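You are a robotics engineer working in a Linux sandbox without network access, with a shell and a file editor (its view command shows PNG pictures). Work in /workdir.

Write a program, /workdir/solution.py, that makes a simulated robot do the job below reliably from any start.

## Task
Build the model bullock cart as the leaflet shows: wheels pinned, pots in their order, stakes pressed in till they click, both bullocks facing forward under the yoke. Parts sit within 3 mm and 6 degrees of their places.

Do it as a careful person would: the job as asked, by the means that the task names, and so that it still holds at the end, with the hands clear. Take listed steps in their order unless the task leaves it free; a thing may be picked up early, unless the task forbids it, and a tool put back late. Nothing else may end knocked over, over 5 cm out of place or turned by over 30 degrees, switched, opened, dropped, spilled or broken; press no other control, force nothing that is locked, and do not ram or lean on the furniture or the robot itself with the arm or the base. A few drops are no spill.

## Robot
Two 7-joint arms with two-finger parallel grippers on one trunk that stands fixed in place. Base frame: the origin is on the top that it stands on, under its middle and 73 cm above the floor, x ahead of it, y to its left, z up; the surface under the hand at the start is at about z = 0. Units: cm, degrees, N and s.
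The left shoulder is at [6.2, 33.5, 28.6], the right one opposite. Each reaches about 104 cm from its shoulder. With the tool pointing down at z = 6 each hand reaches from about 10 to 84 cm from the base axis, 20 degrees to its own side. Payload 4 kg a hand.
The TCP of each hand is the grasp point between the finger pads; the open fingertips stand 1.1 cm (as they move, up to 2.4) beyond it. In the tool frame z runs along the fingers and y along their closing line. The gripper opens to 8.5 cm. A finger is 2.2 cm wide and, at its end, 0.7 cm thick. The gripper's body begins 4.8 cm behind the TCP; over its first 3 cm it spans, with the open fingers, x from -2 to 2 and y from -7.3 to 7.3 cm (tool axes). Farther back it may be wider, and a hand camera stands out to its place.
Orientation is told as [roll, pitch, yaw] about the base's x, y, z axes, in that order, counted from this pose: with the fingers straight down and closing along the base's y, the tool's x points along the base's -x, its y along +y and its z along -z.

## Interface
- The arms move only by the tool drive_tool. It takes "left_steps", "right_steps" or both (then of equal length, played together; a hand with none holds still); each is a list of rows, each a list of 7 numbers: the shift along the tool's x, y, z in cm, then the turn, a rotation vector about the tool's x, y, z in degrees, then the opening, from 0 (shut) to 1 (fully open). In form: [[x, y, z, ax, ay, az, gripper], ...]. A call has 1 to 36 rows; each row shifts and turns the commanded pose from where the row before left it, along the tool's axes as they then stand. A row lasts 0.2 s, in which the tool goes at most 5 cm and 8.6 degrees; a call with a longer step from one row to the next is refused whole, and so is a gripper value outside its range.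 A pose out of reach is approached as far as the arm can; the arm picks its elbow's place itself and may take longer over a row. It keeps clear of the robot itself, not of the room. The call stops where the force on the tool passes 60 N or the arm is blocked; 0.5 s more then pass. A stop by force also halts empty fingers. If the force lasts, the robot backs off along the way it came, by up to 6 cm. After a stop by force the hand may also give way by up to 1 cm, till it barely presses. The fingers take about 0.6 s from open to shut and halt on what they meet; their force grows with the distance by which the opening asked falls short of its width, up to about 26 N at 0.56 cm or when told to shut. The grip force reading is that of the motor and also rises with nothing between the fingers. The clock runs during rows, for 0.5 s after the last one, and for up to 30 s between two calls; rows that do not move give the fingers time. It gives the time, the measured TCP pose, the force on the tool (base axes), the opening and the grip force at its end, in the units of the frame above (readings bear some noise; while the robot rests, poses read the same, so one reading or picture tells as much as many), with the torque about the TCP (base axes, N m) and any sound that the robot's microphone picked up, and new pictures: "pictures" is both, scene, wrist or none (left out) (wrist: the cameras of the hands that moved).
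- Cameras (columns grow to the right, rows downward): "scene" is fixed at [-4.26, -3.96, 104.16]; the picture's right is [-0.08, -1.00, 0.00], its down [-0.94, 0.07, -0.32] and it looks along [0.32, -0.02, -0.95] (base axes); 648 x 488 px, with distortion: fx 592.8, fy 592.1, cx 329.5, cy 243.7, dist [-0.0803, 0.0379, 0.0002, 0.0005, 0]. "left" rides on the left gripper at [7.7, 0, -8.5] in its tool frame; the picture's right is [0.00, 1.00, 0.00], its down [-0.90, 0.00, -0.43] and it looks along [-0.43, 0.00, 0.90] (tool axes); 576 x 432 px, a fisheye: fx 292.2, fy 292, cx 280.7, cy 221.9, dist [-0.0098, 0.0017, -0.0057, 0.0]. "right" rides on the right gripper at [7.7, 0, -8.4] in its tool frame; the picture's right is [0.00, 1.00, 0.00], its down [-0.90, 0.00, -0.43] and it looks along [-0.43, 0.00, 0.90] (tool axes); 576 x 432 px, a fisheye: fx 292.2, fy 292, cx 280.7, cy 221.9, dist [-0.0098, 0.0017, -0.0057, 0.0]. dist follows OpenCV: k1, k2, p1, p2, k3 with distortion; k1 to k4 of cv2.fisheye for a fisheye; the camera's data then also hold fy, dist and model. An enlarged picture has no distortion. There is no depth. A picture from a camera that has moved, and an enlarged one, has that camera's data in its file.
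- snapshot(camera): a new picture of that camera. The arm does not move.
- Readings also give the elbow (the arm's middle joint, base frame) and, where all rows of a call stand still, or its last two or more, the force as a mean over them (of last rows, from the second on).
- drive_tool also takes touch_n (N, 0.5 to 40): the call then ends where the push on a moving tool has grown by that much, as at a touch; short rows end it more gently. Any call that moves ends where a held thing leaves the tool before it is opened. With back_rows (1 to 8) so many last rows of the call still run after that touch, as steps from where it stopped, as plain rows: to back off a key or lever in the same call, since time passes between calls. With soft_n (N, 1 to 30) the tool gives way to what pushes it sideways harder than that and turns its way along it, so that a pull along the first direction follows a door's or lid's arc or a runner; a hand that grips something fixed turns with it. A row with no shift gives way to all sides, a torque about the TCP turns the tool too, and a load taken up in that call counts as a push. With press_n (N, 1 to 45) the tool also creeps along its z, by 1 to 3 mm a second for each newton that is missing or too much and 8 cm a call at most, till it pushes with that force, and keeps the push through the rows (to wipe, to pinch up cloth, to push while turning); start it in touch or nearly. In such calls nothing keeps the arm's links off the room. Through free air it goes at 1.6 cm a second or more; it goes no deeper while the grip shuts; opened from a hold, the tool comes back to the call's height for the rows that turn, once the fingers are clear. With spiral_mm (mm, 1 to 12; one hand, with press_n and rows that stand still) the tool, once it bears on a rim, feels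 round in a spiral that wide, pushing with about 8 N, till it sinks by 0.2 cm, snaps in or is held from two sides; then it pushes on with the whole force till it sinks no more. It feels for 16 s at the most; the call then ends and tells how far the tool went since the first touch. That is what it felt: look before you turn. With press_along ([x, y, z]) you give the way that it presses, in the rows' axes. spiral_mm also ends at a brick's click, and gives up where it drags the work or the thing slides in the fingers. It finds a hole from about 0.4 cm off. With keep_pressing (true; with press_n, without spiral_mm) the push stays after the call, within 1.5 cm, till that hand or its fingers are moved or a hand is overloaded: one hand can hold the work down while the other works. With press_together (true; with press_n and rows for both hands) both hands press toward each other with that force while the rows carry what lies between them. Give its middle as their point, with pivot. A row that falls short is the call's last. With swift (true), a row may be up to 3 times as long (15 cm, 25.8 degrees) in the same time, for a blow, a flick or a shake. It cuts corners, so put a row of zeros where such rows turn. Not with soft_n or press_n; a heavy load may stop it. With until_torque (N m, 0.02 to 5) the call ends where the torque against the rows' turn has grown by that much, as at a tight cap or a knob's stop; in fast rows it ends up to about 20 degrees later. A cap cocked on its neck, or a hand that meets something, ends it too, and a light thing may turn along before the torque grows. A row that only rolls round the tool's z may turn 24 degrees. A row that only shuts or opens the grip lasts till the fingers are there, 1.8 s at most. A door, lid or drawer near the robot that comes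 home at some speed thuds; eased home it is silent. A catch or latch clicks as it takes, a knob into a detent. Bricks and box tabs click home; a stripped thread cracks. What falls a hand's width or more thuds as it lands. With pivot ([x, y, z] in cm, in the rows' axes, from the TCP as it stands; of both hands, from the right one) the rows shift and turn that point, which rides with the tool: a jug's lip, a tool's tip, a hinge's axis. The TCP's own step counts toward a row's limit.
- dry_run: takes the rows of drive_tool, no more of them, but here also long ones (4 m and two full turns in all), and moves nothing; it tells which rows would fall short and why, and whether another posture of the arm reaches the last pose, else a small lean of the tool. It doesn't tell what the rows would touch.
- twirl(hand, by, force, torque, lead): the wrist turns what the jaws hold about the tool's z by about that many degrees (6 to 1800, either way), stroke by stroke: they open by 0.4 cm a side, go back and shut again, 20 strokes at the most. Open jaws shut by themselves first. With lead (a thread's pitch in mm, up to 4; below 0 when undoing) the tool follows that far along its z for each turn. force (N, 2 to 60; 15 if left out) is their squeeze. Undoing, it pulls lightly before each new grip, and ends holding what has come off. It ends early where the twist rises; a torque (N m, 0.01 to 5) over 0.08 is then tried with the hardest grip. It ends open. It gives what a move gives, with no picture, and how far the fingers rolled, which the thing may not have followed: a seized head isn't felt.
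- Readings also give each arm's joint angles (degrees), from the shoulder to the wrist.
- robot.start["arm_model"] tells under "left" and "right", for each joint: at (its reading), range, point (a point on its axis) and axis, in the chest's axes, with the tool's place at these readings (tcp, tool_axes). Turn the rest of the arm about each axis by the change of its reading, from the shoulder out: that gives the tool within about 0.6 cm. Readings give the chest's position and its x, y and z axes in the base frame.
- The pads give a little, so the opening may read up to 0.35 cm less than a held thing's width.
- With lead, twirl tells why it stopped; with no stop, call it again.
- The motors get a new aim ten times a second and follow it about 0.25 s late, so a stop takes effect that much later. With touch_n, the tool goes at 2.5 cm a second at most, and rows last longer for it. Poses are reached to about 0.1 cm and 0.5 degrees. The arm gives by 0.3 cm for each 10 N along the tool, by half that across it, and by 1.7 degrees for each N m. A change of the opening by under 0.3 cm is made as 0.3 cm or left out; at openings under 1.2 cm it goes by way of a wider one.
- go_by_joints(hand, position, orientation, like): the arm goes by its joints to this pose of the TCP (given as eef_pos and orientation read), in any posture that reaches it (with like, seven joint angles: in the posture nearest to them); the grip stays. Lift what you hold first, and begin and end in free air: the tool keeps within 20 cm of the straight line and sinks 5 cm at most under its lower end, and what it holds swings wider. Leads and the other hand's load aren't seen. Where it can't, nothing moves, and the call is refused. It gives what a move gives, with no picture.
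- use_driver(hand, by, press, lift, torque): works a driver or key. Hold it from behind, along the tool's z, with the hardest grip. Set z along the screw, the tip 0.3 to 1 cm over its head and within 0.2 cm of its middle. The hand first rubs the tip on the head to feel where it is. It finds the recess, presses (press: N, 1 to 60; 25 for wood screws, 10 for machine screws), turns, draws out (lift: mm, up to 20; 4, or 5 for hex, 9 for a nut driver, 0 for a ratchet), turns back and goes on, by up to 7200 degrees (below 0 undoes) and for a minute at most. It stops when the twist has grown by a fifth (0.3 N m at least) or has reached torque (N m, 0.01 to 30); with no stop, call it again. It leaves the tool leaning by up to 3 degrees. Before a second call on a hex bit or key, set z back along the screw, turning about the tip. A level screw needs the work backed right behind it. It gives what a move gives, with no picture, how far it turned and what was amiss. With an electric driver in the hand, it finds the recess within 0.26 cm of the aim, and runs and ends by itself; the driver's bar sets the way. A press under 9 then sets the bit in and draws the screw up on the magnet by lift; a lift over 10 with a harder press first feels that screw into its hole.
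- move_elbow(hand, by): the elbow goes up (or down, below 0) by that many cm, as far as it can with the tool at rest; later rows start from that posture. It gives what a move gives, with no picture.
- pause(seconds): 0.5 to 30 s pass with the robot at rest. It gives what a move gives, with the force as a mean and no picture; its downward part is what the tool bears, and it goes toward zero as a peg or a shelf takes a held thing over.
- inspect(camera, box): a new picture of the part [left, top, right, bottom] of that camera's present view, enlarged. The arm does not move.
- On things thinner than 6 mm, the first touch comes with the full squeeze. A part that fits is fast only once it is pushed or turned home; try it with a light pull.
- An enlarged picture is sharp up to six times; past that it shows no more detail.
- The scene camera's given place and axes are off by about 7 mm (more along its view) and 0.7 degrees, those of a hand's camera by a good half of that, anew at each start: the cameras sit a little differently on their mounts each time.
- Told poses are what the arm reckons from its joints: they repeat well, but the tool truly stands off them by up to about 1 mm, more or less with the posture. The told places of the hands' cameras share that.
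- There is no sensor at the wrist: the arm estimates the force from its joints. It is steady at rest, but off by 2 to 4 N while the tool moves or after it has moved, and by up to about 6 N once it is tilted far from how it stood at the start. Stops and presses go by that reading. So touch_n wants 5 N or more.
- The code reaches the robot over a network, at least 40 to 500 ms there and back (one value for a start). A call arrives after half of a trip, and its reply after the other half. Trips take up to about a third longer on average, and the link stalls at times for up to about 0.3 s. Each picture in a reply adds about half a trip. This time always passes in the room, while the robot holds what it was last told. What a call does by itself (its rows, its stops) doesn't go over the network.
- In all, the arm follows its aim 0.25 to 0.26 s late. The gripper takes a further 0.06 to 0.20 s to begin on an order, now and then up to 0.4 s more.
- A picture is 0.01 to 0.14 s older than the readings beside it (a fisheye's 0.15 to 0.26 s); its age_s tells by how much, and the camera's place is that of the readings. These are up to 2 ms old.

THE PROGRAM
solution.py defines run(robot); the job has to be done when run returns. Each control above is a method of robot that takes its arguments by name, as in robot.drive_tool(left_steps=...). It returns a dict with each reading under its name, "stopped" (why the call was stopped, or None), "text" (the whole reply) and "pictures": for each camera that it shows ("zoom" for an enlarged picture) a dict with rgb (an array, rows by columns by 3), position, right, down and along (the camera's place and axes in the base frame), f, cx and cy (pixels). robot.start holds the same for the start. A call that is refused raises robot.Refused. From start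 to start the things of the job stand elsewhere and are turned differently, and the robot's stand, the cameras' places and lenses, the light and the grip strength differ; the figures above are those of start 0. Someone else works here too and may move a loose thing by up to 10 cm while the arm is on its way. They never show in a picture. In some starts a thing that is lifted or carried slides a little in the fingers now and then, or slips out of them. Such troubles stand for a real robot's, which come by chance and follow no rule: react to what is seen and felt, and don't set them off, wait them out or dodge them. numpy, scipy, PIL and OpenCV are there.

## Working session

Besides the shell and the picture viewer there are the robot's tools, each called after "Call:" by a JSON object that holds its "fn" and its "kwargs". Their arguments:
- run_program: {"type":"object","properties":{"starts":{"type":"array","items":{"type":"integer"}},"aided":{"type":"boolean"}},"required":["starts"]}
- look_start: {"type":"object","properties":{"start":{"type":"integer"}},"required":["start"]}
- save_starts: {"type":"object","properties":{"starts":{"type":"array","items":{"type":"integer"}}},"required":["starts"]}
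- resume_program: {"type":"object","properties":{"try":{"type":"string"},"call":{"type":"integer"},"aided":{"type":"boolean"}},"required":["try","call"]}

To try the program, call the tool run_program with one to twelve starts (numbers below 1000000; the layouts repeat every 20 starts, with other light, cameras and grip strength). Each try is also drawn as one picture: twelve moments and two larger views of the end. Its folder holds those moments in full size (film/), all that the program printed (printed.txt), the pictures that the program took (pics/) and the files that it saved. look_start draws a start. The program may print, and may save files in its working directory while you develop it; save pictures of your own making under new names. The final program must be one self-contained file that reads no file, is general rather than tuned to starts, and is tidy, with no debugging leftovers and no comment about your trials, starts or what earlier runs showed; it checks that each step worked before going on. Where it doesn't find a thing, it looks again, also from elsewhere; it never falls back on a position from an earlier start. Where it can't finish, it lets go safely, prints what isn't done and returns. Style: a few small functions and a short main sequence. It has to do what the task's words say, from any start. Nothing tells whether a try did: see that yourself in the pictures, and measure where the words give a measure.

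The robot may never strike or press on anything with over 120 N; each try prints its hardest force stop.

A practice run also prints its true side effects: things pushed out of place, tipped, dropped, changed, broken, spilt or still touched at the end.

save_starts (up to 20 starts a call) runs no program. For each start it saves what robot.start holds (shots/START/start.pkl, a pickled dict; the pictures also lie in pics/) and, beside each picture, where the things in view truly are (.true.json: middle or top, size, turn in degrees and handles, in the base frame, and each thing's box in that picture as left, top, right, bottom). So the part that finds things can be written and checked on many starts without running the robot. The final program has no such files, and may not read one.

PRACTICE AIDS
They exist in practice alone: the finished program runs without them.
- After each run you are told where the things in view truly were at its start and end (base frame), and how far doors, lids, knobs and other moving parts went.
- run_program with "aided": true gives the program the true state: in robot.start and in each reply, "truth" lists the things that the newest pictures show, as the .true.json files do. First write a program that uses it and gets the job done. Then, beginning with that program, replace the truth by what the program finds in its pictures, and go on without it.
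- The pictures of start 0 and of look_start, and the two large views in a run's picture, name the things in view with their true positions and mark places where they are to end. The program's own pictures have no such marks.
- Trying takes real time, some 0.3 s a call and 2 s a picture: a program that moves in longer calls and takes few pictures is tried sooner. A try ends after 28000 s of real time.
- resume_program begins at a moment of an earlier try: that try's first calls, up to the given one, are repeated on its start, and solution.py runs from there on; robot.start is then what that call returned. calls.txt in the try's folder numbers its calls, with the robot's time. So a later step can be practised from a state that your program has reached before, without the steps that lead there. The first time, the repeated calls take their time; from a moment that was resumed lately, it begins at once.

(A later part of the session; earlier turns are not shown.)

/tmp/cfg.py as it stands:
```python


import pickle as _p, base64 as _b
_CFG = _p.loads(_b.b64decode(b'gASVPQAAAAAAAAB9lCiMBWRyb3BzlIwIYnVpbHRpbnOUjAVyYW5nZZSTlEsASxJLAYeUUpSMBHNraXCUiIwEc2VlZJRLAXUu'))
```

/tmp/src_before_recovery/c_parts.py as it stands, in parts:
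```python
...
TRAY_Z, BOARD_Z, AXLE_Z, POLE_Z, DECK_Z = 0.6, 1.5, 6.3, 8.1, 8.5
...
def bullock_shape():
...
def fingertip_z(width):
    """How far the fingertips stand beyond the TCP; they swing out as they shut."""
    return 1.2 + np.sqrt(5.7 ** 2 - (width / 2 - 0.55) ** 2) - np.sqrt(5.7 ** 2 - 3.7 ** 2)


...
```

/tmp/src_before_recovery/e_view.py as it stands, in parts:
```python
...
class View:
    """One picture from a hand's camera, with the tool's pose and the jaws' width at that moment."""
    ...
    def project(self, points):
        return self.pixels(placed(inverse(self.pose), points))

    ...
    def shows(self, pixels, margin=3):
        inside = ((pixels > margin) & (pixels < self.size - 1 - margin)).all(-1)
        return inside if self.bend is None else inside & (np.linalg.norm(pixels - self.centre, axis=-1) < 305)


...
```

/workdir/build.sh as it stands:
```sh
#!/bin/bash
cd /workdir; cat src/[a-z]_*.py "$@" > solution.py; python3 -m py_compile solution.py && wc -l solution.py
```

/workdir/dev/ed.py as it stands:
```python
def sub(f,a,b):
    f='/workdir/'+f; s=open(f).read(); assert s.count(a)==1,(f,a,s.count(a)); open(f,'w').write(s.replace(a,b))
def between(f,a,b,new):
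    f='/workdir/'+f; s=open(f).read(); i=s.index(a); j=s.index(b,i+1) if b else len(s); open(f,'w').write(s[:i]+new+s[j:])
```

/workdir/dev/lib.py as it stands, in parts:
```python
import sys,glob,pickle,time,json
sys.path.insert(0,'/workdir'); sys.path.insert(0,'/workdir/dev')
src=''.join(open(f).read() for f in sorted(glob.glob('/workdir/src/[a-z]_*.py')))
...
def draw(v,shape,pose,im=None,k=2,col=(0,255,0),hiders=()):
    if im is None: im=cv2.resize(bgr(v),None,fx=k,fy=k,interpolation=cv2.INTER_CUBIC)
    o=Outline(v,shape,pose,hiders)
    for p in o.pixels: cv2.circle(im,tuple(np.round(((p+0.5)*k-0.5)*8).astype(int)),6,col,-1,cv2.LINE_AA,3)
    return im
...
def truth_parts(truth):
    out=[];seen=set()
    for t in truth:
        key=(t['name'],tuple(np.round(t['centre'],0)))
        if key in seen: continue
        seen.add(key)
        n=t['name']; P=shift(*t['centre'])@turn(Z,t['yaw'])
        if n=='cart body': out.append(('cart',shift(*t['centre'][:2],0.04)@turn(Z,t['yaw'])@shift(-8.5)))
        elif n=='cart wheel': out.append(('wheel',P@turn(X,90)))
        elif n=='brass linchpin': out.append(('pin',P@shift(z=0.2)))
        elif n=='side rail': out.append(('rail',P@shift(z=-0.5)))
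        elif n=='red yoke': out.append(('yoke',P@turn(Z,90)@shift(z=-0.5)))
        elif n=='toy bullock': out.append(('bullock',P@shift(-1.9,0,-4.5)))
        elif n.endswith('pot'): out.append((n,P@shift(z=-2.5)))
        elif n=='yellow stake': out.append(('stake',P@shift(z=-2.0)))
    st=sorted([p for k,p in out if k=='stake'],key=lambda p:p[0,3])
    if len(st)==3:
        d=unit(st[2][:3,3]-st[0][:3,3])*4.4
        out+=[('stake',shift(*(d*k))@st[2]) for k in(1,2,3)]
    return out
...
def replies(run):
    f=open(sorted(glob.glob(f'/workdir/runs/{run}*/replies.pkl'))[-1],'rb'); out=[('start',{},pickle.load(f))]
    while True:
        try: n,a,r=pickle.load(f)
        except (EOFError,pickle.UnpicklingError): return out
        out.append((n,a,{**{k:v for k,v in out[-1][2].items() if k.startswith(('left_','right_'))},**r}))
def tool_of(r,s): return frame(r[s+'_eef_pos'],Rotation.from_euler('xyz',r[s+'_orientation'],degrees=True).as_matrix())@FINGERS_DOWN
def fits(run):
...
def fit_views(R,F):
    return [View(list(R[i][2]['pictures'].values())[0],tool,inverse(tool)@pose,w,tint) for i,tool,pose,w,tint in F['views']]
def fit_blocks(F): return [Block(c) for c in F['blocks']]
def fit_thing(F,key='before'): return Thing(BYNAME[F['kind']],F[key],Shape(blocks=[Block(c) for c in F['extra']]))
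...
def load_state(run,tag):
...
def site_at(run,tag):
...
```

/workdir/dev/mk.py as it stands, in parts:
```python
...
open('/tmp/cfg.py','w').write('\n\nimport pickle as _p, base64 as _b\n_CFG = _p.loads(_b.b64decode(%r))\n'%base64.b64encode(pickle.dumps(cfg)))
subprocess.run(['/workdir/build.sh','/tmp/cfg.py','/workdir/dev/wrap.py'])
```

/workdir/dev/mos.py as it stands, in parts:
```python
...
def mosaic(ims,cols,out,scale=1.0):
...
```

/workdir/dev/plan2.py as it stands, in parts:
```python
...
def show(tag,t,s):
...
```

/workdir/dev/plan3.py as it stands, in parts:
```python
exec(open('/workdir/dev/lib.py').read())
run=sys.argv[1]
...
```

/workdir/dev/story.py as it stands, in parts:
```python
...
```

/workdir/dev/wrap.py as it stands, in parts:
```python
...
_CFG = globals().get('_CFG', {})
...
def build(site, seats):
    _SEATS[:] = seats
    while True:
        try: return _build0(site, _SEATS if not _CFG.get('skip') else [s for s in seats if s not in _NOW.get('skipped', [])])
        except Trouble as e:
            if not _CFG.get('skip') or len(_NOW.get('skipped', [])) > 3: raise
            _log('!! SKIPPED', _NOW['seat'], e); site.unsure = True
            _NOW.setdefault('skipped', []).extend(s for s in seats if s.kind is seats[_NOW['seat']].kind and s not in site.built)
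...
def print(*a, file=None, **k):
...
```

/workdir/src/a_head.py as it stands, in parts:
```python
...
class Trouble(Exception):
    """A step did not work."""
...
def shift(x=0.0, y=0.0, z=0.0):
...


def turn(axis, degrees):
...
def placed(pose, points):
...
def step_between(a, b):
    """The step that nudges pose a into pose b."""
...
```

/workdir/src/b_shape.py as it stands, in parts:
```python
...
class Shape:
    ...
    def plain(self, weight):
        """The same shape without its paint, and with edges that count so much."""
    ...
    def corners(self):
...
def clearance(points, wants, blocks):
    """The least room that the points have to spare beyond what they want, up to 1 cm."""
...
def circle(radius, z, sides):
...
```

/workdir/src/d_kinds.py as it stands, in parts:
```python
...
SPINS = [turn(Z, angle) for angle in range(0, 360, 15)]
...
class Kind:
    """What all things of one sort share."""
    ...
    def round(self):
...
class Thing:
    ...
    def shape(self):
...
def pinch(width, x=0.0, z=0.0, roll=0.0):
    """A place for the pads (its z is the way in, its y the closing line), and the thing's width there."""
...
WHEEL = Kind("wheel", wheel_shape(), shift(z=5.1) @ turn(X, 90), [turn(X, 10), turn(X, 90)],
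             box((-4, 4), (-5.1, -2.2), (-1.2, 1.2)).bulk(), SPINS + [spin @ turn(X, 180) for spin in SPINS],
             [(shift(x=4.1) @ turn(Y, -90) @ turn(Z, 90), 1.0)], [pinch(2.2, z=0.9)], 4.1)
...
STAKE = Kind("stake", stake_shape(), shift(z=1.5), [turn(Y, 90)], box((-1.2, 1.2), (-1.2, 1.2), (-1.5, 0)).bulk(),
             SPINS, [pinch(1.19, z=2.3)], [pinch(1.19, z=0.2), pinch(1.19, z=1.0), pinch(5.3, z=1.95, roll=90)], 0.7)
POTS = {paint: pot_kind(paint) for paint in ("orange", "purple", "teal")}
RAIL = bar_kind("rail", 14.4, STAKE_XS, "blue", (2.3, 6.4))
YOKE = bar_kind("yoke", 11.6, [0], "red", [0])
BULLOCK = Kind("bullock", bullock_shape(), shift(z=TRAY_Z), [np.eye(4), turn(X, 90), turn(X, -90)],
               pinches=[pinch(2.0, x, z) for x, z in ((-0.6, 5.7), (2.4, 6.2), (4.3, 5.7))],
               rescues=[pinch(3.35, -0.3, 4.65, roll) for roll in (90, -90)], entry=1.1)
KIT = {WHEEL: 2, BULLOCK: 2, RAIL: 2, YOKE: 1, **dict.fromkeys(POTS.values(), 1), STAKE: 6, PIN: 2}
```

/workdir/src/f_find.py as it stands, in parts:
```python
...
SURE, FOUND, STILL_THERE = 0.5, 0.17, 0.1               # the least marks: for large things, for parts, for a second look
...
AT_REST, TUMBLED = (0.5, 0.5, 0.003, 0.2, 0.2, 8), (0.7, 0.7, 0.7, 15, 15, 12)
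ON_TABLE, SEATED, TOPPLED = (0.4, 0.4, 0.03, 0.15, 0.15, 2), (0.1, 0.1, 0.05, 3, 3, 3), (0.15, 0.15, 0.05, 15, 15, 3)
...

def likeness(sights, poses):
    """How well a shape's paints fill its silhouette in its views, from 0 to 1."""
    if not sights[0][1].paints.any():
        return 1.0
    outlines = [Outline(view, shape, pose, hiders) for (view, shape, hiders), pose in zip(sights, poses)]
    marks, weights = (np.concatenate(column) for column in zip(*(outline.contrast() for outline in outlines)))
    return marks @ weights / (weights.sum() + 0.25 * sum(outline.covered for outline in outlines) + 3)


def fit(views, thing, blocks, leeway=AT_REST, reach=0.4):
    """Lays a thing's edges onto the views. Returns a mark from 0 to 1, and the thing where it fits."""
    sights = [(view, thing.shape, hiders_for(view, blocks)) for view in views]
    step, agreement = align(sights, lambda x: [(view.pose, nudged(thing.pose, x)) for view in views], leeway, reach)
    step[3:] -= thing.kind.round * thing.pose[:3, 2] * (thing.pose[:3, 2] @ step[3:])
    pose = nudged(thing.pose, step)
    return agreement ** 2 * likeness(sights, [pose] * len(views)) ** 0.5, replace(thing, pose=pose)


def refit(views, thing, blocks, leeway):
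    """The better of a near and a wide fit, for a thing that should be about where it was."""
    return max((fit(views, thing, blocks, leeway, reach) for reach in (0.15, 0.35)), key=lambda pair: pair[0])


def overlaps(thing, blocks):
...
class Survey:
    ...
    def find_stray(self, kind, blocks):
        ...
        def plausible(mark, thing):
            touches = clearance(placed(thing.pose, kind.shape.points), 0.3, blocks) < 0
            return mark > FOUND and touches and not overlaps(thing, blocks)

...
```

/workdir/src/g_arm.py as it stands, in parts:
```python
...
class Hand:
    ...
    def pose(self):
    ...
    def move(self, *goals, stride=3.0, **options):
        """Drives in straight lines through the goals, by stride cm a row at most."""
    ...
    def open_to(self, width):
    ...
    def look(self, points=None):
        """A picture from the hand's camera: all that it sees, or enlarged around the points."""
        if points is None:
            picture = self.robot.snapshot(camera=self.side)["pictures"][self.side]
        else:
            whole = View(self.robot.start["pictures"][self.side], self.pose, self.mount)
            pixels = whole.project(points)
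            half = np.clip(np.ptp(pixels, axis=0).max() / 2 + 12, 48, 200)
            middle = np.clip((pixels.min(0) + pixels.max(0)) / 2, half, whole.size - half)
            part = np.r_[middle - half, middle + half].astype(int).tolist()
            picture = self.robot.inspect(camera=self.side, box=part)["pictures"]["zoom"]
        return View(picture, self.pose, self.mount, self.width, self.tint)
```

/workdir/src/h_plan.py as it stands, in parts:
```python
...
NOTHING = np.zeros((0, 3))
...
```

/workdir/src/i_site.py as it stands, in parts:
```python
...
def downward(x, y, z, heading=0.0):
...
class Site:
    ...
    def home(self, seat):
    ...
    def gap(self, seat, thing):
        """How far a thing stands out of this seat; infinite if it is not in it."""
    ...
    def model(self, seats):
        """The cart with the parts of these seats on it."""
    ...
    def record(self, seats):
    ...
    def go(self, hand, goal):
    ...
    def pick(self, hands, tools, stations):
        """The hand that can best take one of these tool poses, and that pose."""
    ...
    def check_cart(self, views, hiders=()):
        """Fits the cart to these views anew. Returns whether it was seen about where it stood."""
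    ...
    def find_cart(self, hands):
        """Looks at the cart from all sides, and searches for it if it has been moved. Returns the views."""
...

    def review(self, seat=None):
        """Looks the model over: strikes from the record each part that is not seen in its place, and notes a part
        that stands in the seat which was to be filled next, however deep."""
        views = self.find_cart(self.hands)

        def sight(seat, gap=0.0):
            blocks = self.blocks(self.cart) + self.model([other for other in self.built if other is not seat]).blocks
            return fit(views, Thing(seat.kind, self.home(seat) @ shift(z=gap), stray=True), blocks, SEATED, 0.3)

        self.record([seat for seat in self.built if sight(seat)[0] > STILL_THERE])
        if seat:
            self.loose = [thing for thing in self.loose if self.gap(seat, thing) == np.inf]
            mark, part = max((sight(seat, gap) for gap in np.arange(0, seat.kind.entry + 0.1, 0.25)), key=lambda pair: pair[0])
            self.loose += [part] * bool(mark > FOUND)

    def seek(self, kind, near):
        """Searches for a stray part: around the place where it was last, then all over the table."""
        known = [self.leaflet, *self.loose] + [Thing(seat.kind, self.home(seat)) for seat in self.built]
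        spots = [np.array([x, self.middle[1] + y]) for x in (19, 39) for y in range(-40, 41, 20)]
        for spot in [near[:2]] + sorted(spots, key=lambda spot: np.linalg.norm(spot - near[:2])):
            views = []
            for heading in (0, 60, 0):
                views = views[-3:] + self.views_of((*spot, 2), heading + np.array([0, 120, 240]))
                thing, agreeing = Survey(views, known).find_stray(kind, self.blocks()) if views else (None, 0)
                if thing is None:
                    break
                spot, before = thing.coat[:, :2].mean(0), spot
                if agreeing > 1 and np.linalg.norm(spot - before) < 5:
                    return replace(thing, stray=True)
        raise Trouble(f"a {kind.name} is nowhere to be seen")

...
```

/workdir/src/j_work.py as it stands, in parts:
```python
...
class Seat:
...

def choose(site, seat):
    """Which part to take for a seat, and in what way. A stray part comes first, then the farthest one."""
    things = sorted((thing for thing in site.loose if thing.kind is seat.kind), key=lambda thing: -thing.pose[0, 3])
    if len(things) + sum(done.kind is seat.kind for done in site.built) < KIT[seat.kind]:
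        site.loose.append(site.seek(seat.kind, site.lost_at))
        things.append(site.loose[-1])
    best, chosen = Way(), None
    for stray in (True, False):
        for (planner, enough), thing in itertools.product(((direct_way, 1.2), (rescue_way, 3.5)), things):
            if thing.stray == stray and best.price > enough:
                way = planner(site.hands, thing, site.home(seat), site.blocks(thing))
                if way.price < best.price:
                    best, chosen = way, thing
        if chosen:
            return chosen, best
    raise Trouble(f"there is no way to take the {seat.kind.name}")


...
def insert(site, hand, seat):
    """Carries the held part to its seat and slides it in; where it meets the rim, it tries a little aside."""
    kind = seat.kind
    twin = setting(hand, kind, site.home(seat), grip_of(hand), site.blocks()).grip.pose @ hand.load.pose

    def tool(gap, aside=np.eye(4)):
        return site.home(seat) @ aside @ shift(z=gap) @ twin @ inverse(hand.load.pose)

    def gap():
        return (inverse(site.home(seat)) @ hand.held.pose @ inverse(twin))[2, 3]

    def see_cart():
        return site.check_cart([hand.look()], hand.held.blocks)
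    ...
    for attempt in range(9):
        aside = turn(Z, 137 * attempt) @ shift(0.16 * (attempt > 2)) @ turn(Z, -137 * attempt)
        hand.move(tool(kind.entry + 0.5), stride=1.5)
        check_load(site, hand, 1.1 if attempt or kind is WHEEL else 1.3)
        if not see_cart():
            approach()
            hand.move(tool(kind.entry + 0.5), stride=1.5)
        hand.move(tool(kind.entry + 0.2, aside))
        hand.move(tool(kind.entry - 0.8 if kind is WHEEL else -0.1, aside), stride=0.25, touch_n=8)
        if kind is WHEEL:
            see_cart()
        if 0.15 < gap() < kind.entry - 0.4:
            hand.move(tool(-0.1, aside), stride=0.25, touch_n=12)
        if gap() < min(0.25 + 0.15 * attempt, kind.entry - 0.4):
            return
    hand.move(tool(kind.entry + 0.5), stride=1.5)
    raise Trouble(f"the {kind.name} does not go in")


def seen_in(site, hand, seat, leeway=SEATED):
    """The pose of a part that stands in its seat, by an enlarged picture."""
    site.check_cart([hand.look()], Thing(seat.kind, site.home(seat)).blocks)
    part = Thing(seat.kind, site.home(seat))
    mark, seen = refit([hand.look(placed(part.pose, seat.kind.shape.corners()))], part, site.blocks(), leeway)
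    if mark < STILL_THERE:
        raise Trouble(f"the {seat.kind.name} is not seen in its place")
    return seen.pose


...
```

View /workdir/v/a.png

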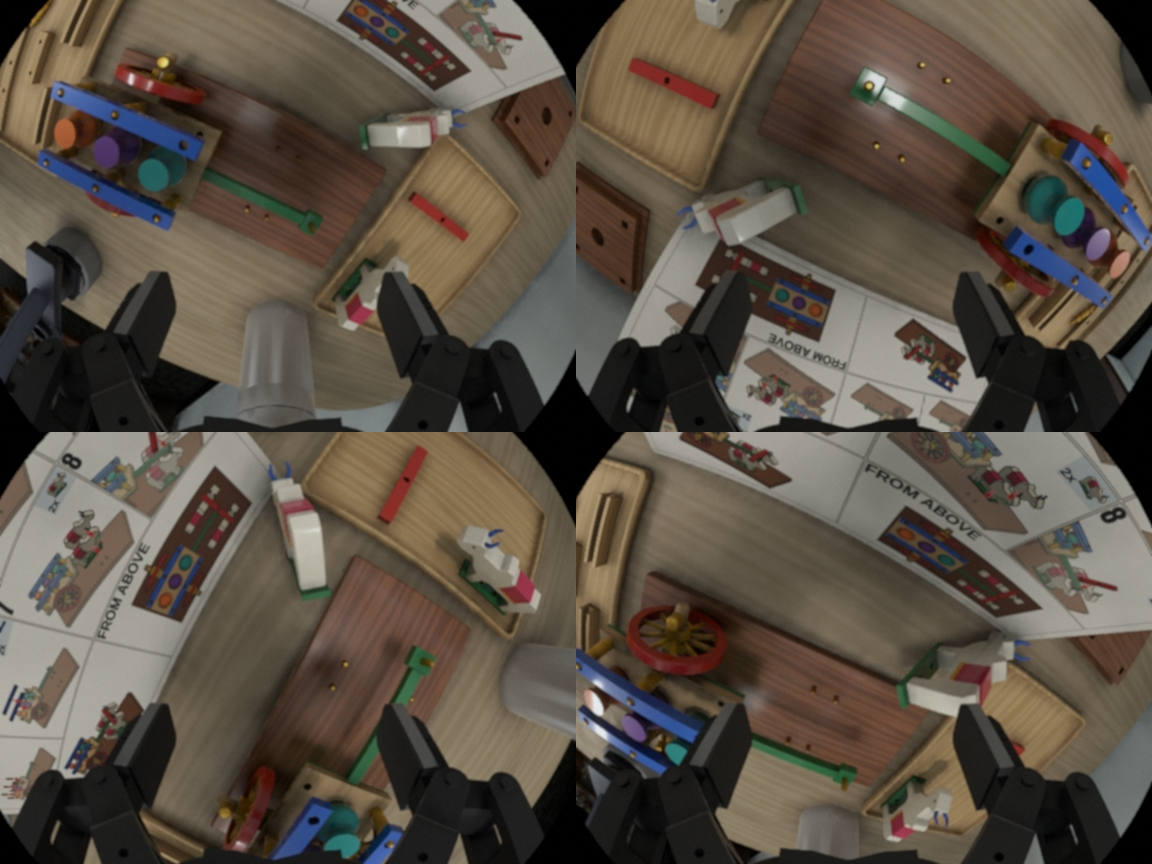

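```bash
cd /workdir; cp -r src /tmp/src_024; cat dev/ed.py; cat > /tmp/e1.py <<'E'
import sys; sys.path.insert(0,'/workdir/dev')
from ed import *
sub('f_find','''def likeness(sights, poses):
    """How well a shape's paints fill its silhouette in its views, from 0 to 1."""''','''def likeness(sights, poses, credit):
    """How well a shape's paints fill its silhouette in its views, from 0 to 1. The credit counts where little shows."""''')
sub('f_find','return marks @ weights / (weights','return (marks @ weights + credit) / (weights')
sub('f_find','def fit(views, thing, blocks, leeway=AT_REST, reach=0.4):','def fit(views, thing, blocks, leeway=AT_REST, reach=0.4, credit=0.0):')
sub('f_find','[pose] * len(views)) ** 0.5','[pose] * len(views), credit) ** 0.5')
sub('f_find','fit(views, thing, blocks, leeway, reach) for reach in (0.15, 0.35)','fit(views, thing, blocks, leeway, reach, 1.0) for reach in (0.15, 0.35)')
sub('d_kinds','''BULLOCK = Kind("bullock", bullock_shape(), shift(z=TRAY_Z), [np.eye(4), turn(X, 90), turn(X, -90)],
''','''BULLOCK = Kind("bullock", bullock_shape(), shift(z=TRAY_Z),
               [turn(X, 90), turn(X, -90)] + [turn(Y, pitch) for pitch in (0, 52, 197, 270)],
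''')
sub('d_kinds','rescues=[pinch(3.35, -0.3, 4.65, roll) for roll in (90, -90)], entry=1.1)','rescues=[pinch(3.35, -0.3, 4.65, 90), pinch(3.35, -0.3, 4.65, -90), pinch(2.0, -0.6, 4.7)], entry=1.1)')
between('i_site','    def review(self, seat=None):','    def seek(','''    def review(self, *next_seats):
        """Looks the model over: strikes from the record each part that is not seen in its place, and notes as loose
        what stands in such a seat or in the next one, however deep."""
        views = self.find_cart(self.hands)

        def sight(seat, gap=0.0):
            blocks = self.blocks(self.cart) + self.model([other for other in self.built if other is not seat]).blocks
            return fit(views, Thing(seat.kind, self.home(seat) @ shift(z=gap), stray=True), blocks, SEATED, 0.3)

        vacant = [seat for seat in self.built if sight(seat)[0] < STILL_THERE]
        self.record([seat for seat in self.built if seat not in vacant])
        for seat in filter(None, (*vacant, *next_seats)):
            self.loose = [thing for thing in self.loose if self.gap(seat, thing) == np.inf]
            mark, part = max((sight(seat, gap) for gap in np.arange(0, seat.kind.entry + 0.1, 0.25)), key=lambda pair: pair[0])
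            self.loose += [part] * bool(mark > FOUND)

''')
between('j_work','        hand.move(tool(kind.entry - 0.8 if kind is WHEEL','        if gap() < min(','''        hand.move(tool(kind.entry - 0.8 if kind is WHEEL else -0.1, aside), stride=0.25, touch_n=8)
        if kind is WHEEL:
            see_cart()
        if 0.15 < gap() < kind.entry - 0.4:
            hand.move(sag @ tool(gap(), aside), sag @ tool(-0.1, aside), stride=0.25, touch_n=12)
            see_cart()
''')
sub('j_work','''    """Carries the held part to its seat and slides it in; where it meets the rim, it tries a little aside."""
    kind = seat.kind
''','''    """Carries the held part to its seat and slides it in; where it meets the rim, it tries a little aside.
    A wheel is made to bear down on its axle: one that lifts the light cart pushes it along."""
    kind, sag = seat.kind, shift(z=-0.15 * (seat.kind is WHEEL))
''')
sub('j_work','''    site.check_cart([hand.look()], Thing(seat.kind, site.home(seat)).blocks)
    part''','''    if not site.check_cart([hand.look()], Thing(seat.kind, site.home(seat)).blocks):
        raise Trouble("the cart is not where it was")
    part''')
E
python3 /tmp/e1.py; cat > /tmp/t5.py <<'E'
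exec(open('/workdir/dev/lib.py').read())
for run,calls in (('023_start11',(2525,2597,2018)),('023_start18',(2038,1836))):
    R=replies(run); FF=fits(run)
    for c in calls:
        F=[f for f in FF if f['call']==c][0]
        print(run,c,F['kind'],round(F['mark'],2),refit(fit_views(R,F),fit_thing(F),fit_blocks(F),F['args'][0])[0])
    low=[(f['call'],round(f['mark'],2),len(f['views'])) for f in FF if f['kind']=='cart' and f['mark']<0.35]
    print(low, len([f for f in FF if f['kind']=='cart']))
    for F in [f for f in FF if f['mark']<0.1 and len(f['views'])==1 and f['args'] and f['args'][-1]==0.35]:
        print(' ',F['call'],F['kind'],round(F['mark'],2),round(refit(fit_views(R,F),fit_thing(F),fit_blocks(F),F['args'][0])[0],2))
    del R,FF
E
python3 /tmp/t5.py
```

```text
def sub(f,a,b):
    f='/workdir/'+f; s=open(f).read(); assert s.count(a)==1,(f,a,s.count(a)); open(f,'w').write(s.replace(a,b))
def between(f,a,b,new):
    f='/workdir/'+f; s=open(f).read(); i=s.index(a); j=s.index(b,i+1) if b else len(s); open(f,'w').write(s[:i]+new+s[j:])
023_start11 2525 bullock 0.0 0.0
023_start11 2597 bullock 0.0 0.0
023_start11 2018 rail 0.0 0.004148221936885449
[(158, np.float64(0.04), 1), (204, np.float64(0.1), 6), (273, np.float64(0.07), 6)] 104
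  235 wheel 0.08 0.08
  705 orange pot 0.02 0.02
  858 purple pot 0.01 0.01
  999 teal pot 0.01 0.01
  2018 rail 0.0 0.0
  2259 bullock 0.01 0.02
  2410 bullock 0.0 0.02
  2525 bullock 0.0 0.0
  2597 bullock 0.0 0.0
  2666 bullock 0.0 0.0
  2738 bullock 0.0 0.0
023_start18 2038 bullock 0.09 0.09783766107406931
023_start18 1836 rail 0.02 0.02208493163505872
[] 100
  1836 rail 0.02 0.02
  2038 bullock 0.1 0.1Traceback (most recent call last):
  File "/tmp/e1.py", line 3, in <module>
    sub('f_find','''def likeness(sights, poses):
    ~~~^^^^^^^^^^^^^^^^^^^^^^^^^^^^^^^^^^^^^^^^^
        """How well a shape's paints fill its silhouette in its views, from 0 to 1."""''','''def likeness(sights, poses, credit):
        ^^^^^^^^^^^^^^^^^^^^^^^^^^^^^^^^^^^^^^^^^^^^^^^^^^^^^^^^^^^^^^^^^^^^^^^^^^^^^^^^^^^^^^^^^^^^^^^^^^^^^^^^^^^^^^^^^^^^^^^^^
        """How well a shape's paints fill its silhouette in its views, from 0 to 1. The credit counts where little shows."""''')
        ^^^^^^^^^^^^^^^^^^^^^^^^^^^^^^^^^^^^^^^^^^^^^^^^^^^^^^^^^^^^^^^^^^^^^^^^^^^^^^^^^^^^^^^^^^^^^^^^^^^^^^^^^^^^^^^^^^^^^^^^
  File "/workdir/dev/ed.py", line 2, in sub
    f='/workdir/'+f; s=open(f).read(); assert s.count(a)==1,(f,a,s.count(a)); open(f,'w').write(s.replace(a,b))
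                       ~~~~^^^
FileNotFoundError: [Errno 2] No such file or directory: '/workdir/f_find'
```

```bash
cd /workdir; cat > dev/ed.py <<'E'
def path(f): return '/workdir/'+(f if '/' in f else 'src/'+f+'.py')
def sub(f,a,b):
    f=path(f); s=open(f).read(); assert s.count(a)==1,(f,a,s.count(a)); open(f,'w').write(s.replace(a,b))
def between(f,a,b,new):
    f=path(f); s=open(f).read(); i=s.index(a); j=s.index(b,i+1) if b else len(s); open(f,'w').write(s[:i]+new+s[j:])
E
python3 /tmp/e1.py && python3 /tmp/t5.py
```

```text
023_start11 2525 bullock 0.0 0.09398350006278135
023_start11 2597 bullock 0.0 0.1263313198464883
023_start11 2018 rail 0.0 0.012312406130525144
[(158, np.float64(0.04), 1), (204, np.float64(0.1), 6), (273, np.float64(0.07), 6)] 104
  235 wheel 0.08 0.08
  705 orange pot 0.02 0.02
  858 purple pot 0.01 0.01
  999 teal pot 0.01 0.01
  2018 rail 0.0 0.01
  2259 bullock 0.01 0.03
  2410 bullock 0.0 0.03
  2525 bullock 0.0 0.09
  2597 bullock 0.0 0.13
  2666 bullock 0.0 0.1
  2738 bullock 0.0 0.11
023_start18 2038 bullock 0.09 0.10893157370925857
023_start18 1836 rail 0.02 0.023092288677180658
[] 100
  1836 rail 0.02 0.02
  2038 bullock 0.1 0.11
```

```bash
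cd /workdir; cp /tmp/src_024/f_find.py src/f_find.py; cat > /tmp/t5.py <<'E'
exec(open('/workdir/dev/lib.py').read())
from collections import defaultdict
for run in ('023_start11','023_start18'):
    R=replies(run); FF=fits(run); S=defaultdict(list)
    for F in [f for f in FF if len(f['views'])==1 and f['args'] and f['args'][-1]==0.35 and R[f['call']][0]=='snapshot']:
        t=fit_thing(F); t.kind=replace(t.kind,shape=t.kind.shape.plain(1)); second=R[F['call']-1][1].get('touch_n')==9 or R[F['call']-2][1].get('touch_n')==9
        m,s=refit(fit_views(R,F),t,fit_blocks(F),F['args'][0])
        if F['mark']<0.2 or m<0.4: print(' ',F['call'],F['kind'],'2nd' if second else '1st',round(F['mark'],2),round(m,2),round(np.linalg.norm(step_between(t.pose,s.pose)[:3]),2))
        elif second: S[F['kind']].append(round(float(m),2))
    print({k:sorted(v)[:3] for k,v in S.items()})
    del R,FF
E
python3 /tmp/t5.py; grep -l "not where it was" runs/01[0-9]*/log.txt | head -20
```

```text
  235 wheel 1st 0.08 0.15 0.07
  705 orange pot 1st 0.02 0.06 0.32
  858 purple pot 1st 0.01 0.04 0.25
  957 purple pot 2nd 0.23 0.3 0.07
  999 teal pot 1st 0.01 0.04 0.16
  2018 rail 1st 0.0 0.13 0.68
  2259 bullock 1st 0.01 0.18 0.57
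  2410 bullock 1st 0.0 0.18 0.75
  2525 bullock 2nd 0.0 0.52 0.09
  2594 bullock 1st 0.14 0.82 0.16
  2597 bullock 2nd 0.0 0.59 0.15
  2666 bullock 2nd 0.0 0.54 0.13
  2738 bullock 2nd 0.0 0.57 0.15
  2832 yoke 1st 0.29 0.36 0.31
  2835 yoke 2nd 0.22 0.37 0.07
{'wheel': [0.51, 0.79, 0.8], 'linchpin': [0.63, 0.78], 'orange pot': [0.64, 0.69, 0.79], 'purple pot': [0.67, 0.76], 'teal pot': [0.42, 0.7, 0.72], 'stake': [0.45, 0.48, 0.64], 'bullock': [0.53, 0.56, 0.56], 'yoke': [0.78]}
  390 linchpin 1st 0.35 0.36 0.26
  404 linchpin 1st 0.19 0.81 0.07
  572 linchpin 1st 0.35 0.37 0.12
  575 linchpin 2nd 0.12 0.32 0.04
  982 stake 1st 0.33 0.39 0.1
  1836 rail 1st 0.02 0.07 0.17
  2038 bullock 2nd 0.1 0.27 0.15
  2097 bullock 1st 0.13 0.4 0.08
  2100 bullock 2nd 0.13 0.55 0.09
{'wheel': [0.7, 0.75, 0.75], 'linchpin': [0.48, 0.56, 0.66], 'orange pot': [0.55, 0.61, 0.77], 'purple pot': [0.48, 0.63, 0.71], 'teal pot': [0.61, 0.63, 0.66], 'stake': [0.46, 0.49, 0.5], 'rail': [0.66, 0.92, 0.92], 'yoke': [0.89, 0.93]}
runs/011_start0/log.txt
runs/012_start0/log.txt
runs/012_start1/log.txt
runs/014_start6/log.txt
runs/017_start17/log.txt
runs/018_start12/log.txt
runs/018_start4/log.txt
runs/018_start9/log.txt
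```

```bash
cd /workdir; cat > /tmp/e2.py <<'E'
import sys; sys.path.insert(0,'/workdir/dev')
from ed import *
sub('f_find','''def fit(views, thing, blocks, leeway=AT_REST, reach=0.4):
    """Lays a thing's edges onto the views. Returns a mark from 0 to 1, and the thing where it fits."""''','''def fit(views, thing, blocks, leeway=AT_REST, reach=0.4, credit=0.0):
    """Lays a thing's edges onto the views. Returns a mark from 0 to 1, and the thing where it fits.
    The credit is the likeness that it is granted even if its paint does not show."""''')
sub('f_find','likeness(sights, [pose] * len(views)) ** 0.5','max(likeness(sights, [pose] * len(views)), credit) ** 0.5')
sub('f_find','fit(views, thing, blocks, leeway, reach) for reach in (0.15, 0.35)','fit(views, thing, blocks, leeway, reach, 0.2) for reach in (0.15, 0.35)')
E
python3 /tmp/e2.py; cat > /tmp/t6.py <<'E'
exec(open('/workdir/dev/lib.py').read())
ims=[]
for run,call in (('023_start18',1520),('023_start11',1845)):
    R=replies(run); site,seats=site_at(run,call)
    t=[t for t in site.loose if t.kind is STAKE and t.stray][0]; print(t.pose)
    FF=[f for f in fits(run) if f['kind']=='cart']
    i=max(i for i in range(call) if R[i][0]=='snapshot' and any(x['name']=='yellow stake' and x.get('tilt',0)>60 for x in R[i][2].get('truth') or []))
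    for i in [j for j in range(call-80,call) if R[j][0]=='snapshot']:
        s=R[i][1]['camera']; st=load_state(run,call); h=st['hands'][s=='right']
        v=View(R[i][2]['pictures'][s],tool_of(R[i][2],s),h[0],8.5,h[1]); p=v.project(t.pose[:3,3][None])[0]
        d=np.linalg.norm(v.pose[:3,3]-t.pose[:3,3])
        if v.shows(p,70) and d<30 and len(ims)<(3 if run[-1]=='8' else 6):
            im=draw(v,STAKE.shape,t.pose,k=4)
            for b in site.blocks(t):
                if np.linalg.norm(b.middle-t.pose[:3,3])<b.radius+2 and b.radius<30:
                    for q in v.project(b.corners): cv2.circle(im,tuple(((q+.5)*4).astype(int)),4,(0,0,255),-1)
            x,y=(p*4).astype(int); ims.append(im[max(y-280,0):y+280,max(x-280,0):x+280])
    del R
mosaic(ims,3,'/workdir/v/a.png',1)
E
python3 /tmp/t6.py
```

```text
[[-0.    0.4   0.91 30.93]
 [ 0.    0.91 -0.4  19.4 ]
 [-1.    0.   -0.    1.19]
 [ 0.    0.    0.    1.  ]]
[[ 0.    0.88 -0.47 52.69]
 [ 0.   -0.47 -0.88 10.58]
 [-1.   -0.   -0.    0.59]
 [ 0.    0.    0.    1.  ]]
```

View /workdir/v/a.png

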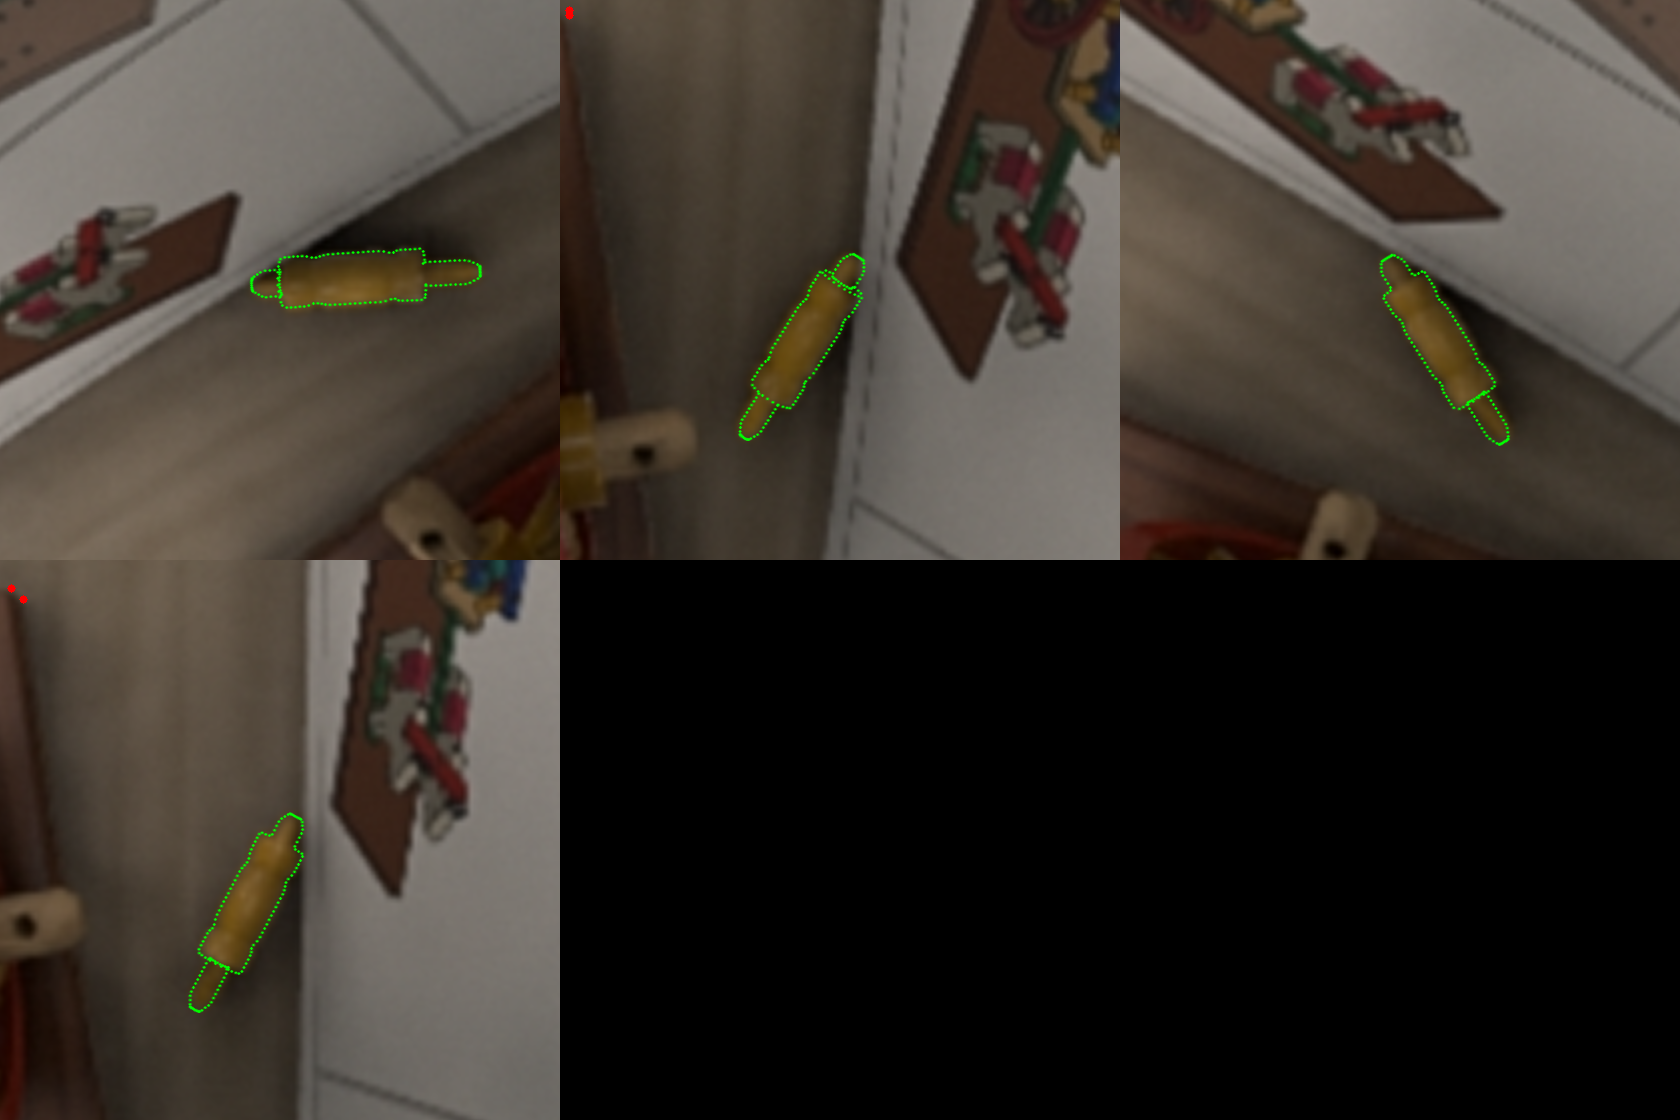

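```bash
cd /workdir; cat > /tmp/e3.py <<'E'
import sys; sys.path.insert(0,'/workdir/dev')
from ed import *
sub('d_kinds','[pinch(1.19, z=0.2), pinch(1.19, z=1.0), pinch(5.3, z=1.95, roll=90)], 0.7)','''
             [pinch(1.19, z=0.2), pinch(1.19, z=1.0), pinch(5.3, z=1.95, roll=90), pinch(0.55, z=4.6)], 0.7)''')
sub('d_kinds','z=2.3)], \n','z=2.3)],\n')
E
python3 /tmp/e3.py; python3 dev/plan3.py 023_start18 1520:12;  python3 dev/plan3.py 023_start11 1845:12
```

```text
1520 stake [30.93 19.4   1.19] [ 0.91 -0.4  -0.  ] dir inf None 3s res 3.30 ('l', 0.55, [-0.46, 0.2, -0.87]) 30s
  open 12 [[12.0, -23.9, 0.0], [12.0, -17.9, 0.0], [12.0, -11.9, 0.0], [12.0, -5.9, 0.0]]
1845 stake [52.69 10.58  0.59] [-0.47 -0.88 -0.  ] dir inf None 5s res inf None 70s
  open 155 [[12.0, -24.6, 0.0], [14.0, -0.6, 0.0], [18.0, -6.6, 0.0], [22.0, 9.4, 0.0], [28.0, -0.6, 0.0]]
```

```bash
cd /workdir; cat > /tmp/e4.py <<'E'
import sys; sys.path.insert(0,'/workdir/dev')
from ed import *
sub('j_work','''def choose(site, seat):''','''def draw_out(site, thing):
    """Draws a fallen part toward open ground, under a fingertip."""
    points = placed(thing.pose, thing.kind.shape.points)
    top = points[points[:, 2] > points[:, 2].max() - 0.1].mean(0)
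    walls = [block for block in site.blocks(thing) if block.corners[:, 2].max() > points[:, 2].mean()]
    pull = max((placed(spin, 3 * X) for spin in SPINS),
               key=lambda way: sum(clearance(points + share * way, 2, walls) for share in (0.3, 0.6, 1)))
    tools = [shift(*top) @ spin @ turn(Y, lean) @ downward(0, 0, fingertip_z(0)) for spin in SPINS for lean in (0, 20)]
    site.loose.remove(thing)
    hand, tool = site.pick(site.hands, tools, lambda at: [(shift(*way) @ at, 0, NOTHING) for way in (0 * Z, pull, 2 * Z)])
    hand.open_to(0)
    site.go(hand, shift(z=1) @ tool)
    hand.move(shift(z=-0.5) @ tool, stride=0.25, touch_n=6)
    hand.move(shift(z=-0.15) @ hand.pose, shift(*pull - 0.15 * Z) @ hand.pose, stride=0.3, touch_n=20)
    hand.move(shift(z=2) @ hand.pose, stride=0.5)


def choose(site, seat):''')
sub('j_work','''    raise Trouble(f"there is no way to take the {seat.kind.name}")''','''    if things[-1].stray and not things[-1].extra.blocks:
        draw_out(site, things[-1])
    raise Trouble(f"there was no way to take the {seat.kind.name}")''')
E
python3 /tmp/e4.py; python3 dev/mk.py from=023_start11:1845 stop=12
```

```text
1838 solution.py
resume 023_start11 fill 12 call 1845
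```

Call:
{"fn": "resume_program", "kwargs": {"try": "023_start11", "call": 1845, "aided": true}}

```text
start 11: the program ran to its end; ended at 4147 s after 278 calls; force stops 0; side effects: none; picture: runs/025_start11/film.png
truly, at the start (base frame, cm): cart body middle [38.2, 4.6, 4.8], turned -84.0 degrees; cart wheel middle [28.6, 30.9, 5.1], turned 2.0 degrees; brass linchpin middle [33.1, 36.6, 2.2], turned 2.0 degrees; side rail middle [30.9, -33.4, 1.1], turned -1.0 degrees; toy bullock middle [29.5, -24.6, 5.1], turned -1.0 degrees; cart wheel middle [42.6, 31.4, 5.1], turned 2.0 degrees; brass linchpin middle [37.5, 36.8, 2.2], turned 2.0 degrees; side rail middle [30.9, -29.2, 1.1], turned -1.0 degrees; toy bullock middle [29.6, -19.4, 5.1], turned -1.0 degrees; orange pot middle [46.5, -20.4, 3.1], turned -1.0 degrees; purple pot middle [46.4, -32.8, 3.1], turned -1.0 degrees; teal pot middle [46.5, -26.6, 3.1], turned -1.0 degrees; red yoke middle [41.6, -24.0, 1.1], turned -1.0 degrees; yellow stake middle [24.1, 42.9, 3.5], turned 2.0 degrees; yellow stake middle [28.5, 43.1, 3.5], turned 2.0 degrees; yellow stake middle [32.9, 43.3, 3.5], turned 2.0 degrees
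truly, at the end (base frame, cm): cart body middle [41.4, -0.6, 4.8], turned -81.0 degrees; cart wheel middle [45.7, 8.7, 6.3], turned 99.0 degrees; brass linchpin middle [32.5, 6.6, 6.8], turned -78.0 degrees; side rail middle [31.0, -35.2, 1.1], turned -4.0 degrees; toy bullock middle [30.2, -26.3, 5.1], turned -4.0 degrees; cart wheel middle [34.4, 6.9, 6.3], turned -81.0 degrees; brass linchpin middle [23.6, -16.1, 0.6], turned -43.0 degrees; side rail middle [31.3, -31.0, 1.1], turned -4.0 degrees; toy bullock middle [30.5, -21.1, 5.1], turned -4.0 degrees; orange pot middle [39.3, 12.3, 10.2], turned -172.0 degrees; purple pot middle [40.0, 7.8, 10.2], turned -166.0 degrees; teal pot middle [40.7, 3.3, 10.2], turned -86.0 degrees; red yoke middle [41.3, -26.2, 1.1], turned 7.0 degrees; yellow stake middle [51.8, 8.9, 0.6], turned 152.0 degrees; yellow stake middle [43.2, 8.3, 10.4], turned 50.0 degrees; yellow stake middle [42.2, 14.2, 10.4], turned -28.0 degrees
Trying again: no hand has room at [ 24.2 -15.6   3.7].
Trying again: the linchpin is not where it was.
Trying again: no hand has room at [ 23.1 -16.5   4.1].
Trying again: there was no way to take the linchpin.
Trying again: there was no way to take the linchpin.
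Trying again: there was no way to take the linchpin.
Trying again: there was no way to take the linchpin.
Trying again: there was no way to take the linchpin.
<run_path>.Trouble: there was no way to take the linchpin
```

```bash
cd /workdir; python3 dev/story.py 025_start11 | cut -c1-300; grep -n -A14 "rescue_way none" runs/025_start11/log.txt | grep -v fit | cut -c1-150 | sed -n 28,60p
```

```text
3 linchp @0: D:none R:none !no hand has room at [ 24.2 -15.6 3.7] 0 [fetch, choose, draw_out, pick] 
3 linchp @28: F[24.1,-15.9,0.7],[0.59,0.81,-0.06],np.int6430.47 F[24.2,-15.4,1.2],[0.0,0.0,-1.0],00.32 F[24.3,-15.6,1.2],[0.0,0.0,-1.0],np.int6440.48 D:none R:0.80 r !linchpin is not where it was 72 [fetch, grasp] 
3 linchp @100: F[24.2,-15.4,1.2],[0.0,0.0,-1.0],00.26 F[23.6,-15.9,0.7],[-0.57,-0.76,0.31],np.int6430.32 D:none R:none !no hand has room at [ 23.1 -16.5 4.1] 124 [fetch, choose, draw_out, pick] 
3 linchp @152: F[24.3,-15.6,-0.0],[-0.03,0.08,1.0],np.int6430.55 D:none R:none !there was no way to take the linchpin 165 [fetch, choose] 
3 linchp @194: D:none R:none !there was no way to take the linchpin 194 [fetch, choose] 
3 linchp @221: D:none R:none !there was no way to take the linchpin 221 [fetch, choose] 
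3 linchp @249: D:none R:none !there was no way to take the linchpin 249 [fetch, choose] 
3 linchp @277: D:none R:none !there was no way to take the linchpin 277 [fetch, choose] 
198-   #132 r 1r  [37.43  9.29 24.57] [  0.3  -0.1 -30. ] F [ 0.9 -0.2  0.9] w 8.52 
199-   #133 r 36r  [41.39  6.85 24.03] [   0.7   -0.8 -171.3] F [1.  0.1 0.4] w 8.52 
200-   #134 r 10r  [42.68  6.31 24.43] [  0.1  -0.1 150. ] F [ 1.2 -0.1  0.2] w 8.52 
201-   #135 r 1r  [42.69  6.29 24.49] [  0.2  -0.1 150. ] F [ 1.5 -0.5  0. ] w 8.52 
--
254:  rescue_way none 14.9s
255-!! trouble 3 there was no way to take the linchpin call 165 ['fetch', 'choose']
256->> Trying again: there was no way to take the linchpin.
257-== free call 165
258-   #166 r 4r  [25.72 -9.83 23.02] [   0.     0.2 -120. ] F [ 0.7  0.  -0.1] w 8.52 
259-   #167 r 1r  [25.73 -9.8  22.98] [   0.     0.2 -120. ] F [ 0.7 -0.1 -0.3] w 8.52 
260-   #168 r 16r  [ 28.93 -38.56  44.97] [  0.    0.  179.9] F [ 1.4 -0.3  0.6] w 8.52 
261-   #169 r 1r  [ 28.96 -38.55  44.95] [  0.1  -0.1 180. ] F [ 1.4 -0.3  0.5] w 8.52 
262-   #170 r 26r  [37.59  9.26 24.54] [  0.1  -0.3 -29.9] F [ 1.4 -0.7  1. ] w 8.52 
263-   #171 r 1r  [37.59  9.3  24.59] [ -0.2   0.1 -30. ] F [ 1.2 -0.4  0.9] w 8.52 
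264-   #172 snapshot right 
265-   #173 r 1r  [37.58  9.29 24.56] [ -0.2   0.1 -30. ] F [ 1.4 -0.4  0.8] w 8.52 
266-   #174 r 36r  [41.9   6.65 24.23] [  0.   -0.2 172.2] F [ 0.7 -0.5  1.7] w 8.52 
267-   #175 r 3r  [42.65  6.28 24.4 ] [ -0.1  -0.2 149.7] F [ 1.  -0.1  0.5] w 8.52 
268-   #176 r 1r  [42.65  6.25 24.51] [ -0.1  -0.3 149.8] F [ 0.9 -0.3  0.3] w 8.52 
--
308:  rescue_way none 16.7s
309-!! trouble 3 there was no way to take the linchpin call 194 ['fetch', 'choose']
310->> Trying again: there was no way to take the linchpin.
311-== free call 194
312-   #195 r 4r  [43.95 -4.44 29.45] [  -0.2    0.2 -120. ] F [ 0.4  0.  -0.3] w 8.52 
313-   #196 r 1r  [43.95 -4.44 29.44] [  -0.2    0.2 -120. ] F [ 0.4  0.1 -0.5] w 8.52 
314-   #197 r 18r  [ 28.8  -38.41  45.06] [  0.3   0.1 179.7] F [2.1 0.4 1.7] w 8.52 
315-   #198 r 1r  [ 28.83 -38.4   45.05] [  0.4   0.  179.8] F [2.2 0.4 1.5] w 8.52 
316-   #199 r 25r  [37.5   9.3  24.57] [  0.1  -0.2 -29.8] F [0.2 0.2 0.9] w 8.52 
317-   #200 r 1r  [37.52  9.35 24.46] [  0.2  -0.1 -30.3] F [0.1 0.8 1.2] w 8.52 
318-   #201 snapshot right 
319-   #202 r 1r  [37.53  9.35 24.48] [  0.2  -0.1 -30.3] F [0.3 0.8 1.2] w 8.52 
```

```bash
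cd /workdir; cat > /tmp/e5.py <<'E'
import sys; sys.path.insert(0,'/workdir/dev')
from ed import *
sub('f_find','''            touches = clearance(placed(thing.pose, kind.shape.points), 0.3, blocks) < 0
            return mark > FOUND and touches and not overlaps(thing, blocks)''','''            points = placed(thing.pose, kind.shape.points)
            rests = points[:, 2].min() > -0.4 and clearance(points, 0.3, blocks) < 0
            return mark > FOUND and rests and not overlaps(thing, blocks)''')
between('j_work','def draw_out(','    hand.open_to(0)','''def draw_out(site, thing):
    """Draws a fallen part toward open ground under a fingertip, rather lengthwise than so that it rolls."""
    points, blocks = placed(thing.pose, thing.kind.shape.points), site.blocks()
    top = points[points[:, 2] > points[:, 2].max() - 0.1].mean(0)
    walls = [block for block in blocks if block.corners[:, 2].max() > points[:, 2].mean()]
    pull = max((placed(spin, 3 * X) for spin in SPINS), key=lambda way: abs(way @ thing.pose[:3, 2]) / 2
               + sum(clearance(points + share * way, 2, walls) for share in (0.3, 0.6, 1)))
    tools = [shift(*top + share * pull) @ spin @ turn(Y, lean) @ downward(0, 0, fingertip_z(0))
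             for share in (0, 0.15) for spin in SPINS for lean in (0, 20)]
    hand, tool = site.pick(site.hands, tools, lambda at: [(shift(*way) @ at, 0, NOTHING) for way in (0 * Z, pull, 2 * Z)])
''')
sub('j_work','''    if things[-1].stray and not things[-1].extra.blocks:
        draw_out(site, things[-1])
''','''    site.loose.remove(things[-1])
    if not things[-1].extra.blocks and things[-1].stray:
        draw_out(site, things[-1])
''')
sub('dev/wrap.py',"_SEATS if not _CFG.get('skip') else","[seats[i] for i in _CFG['only']] if 'only' in _CFG else _SEATS if not _CFG.get('skip') else")
E
python3 /tmp/e5.py; python3 dev/mk.py
```

```text
1840 solution.py
```

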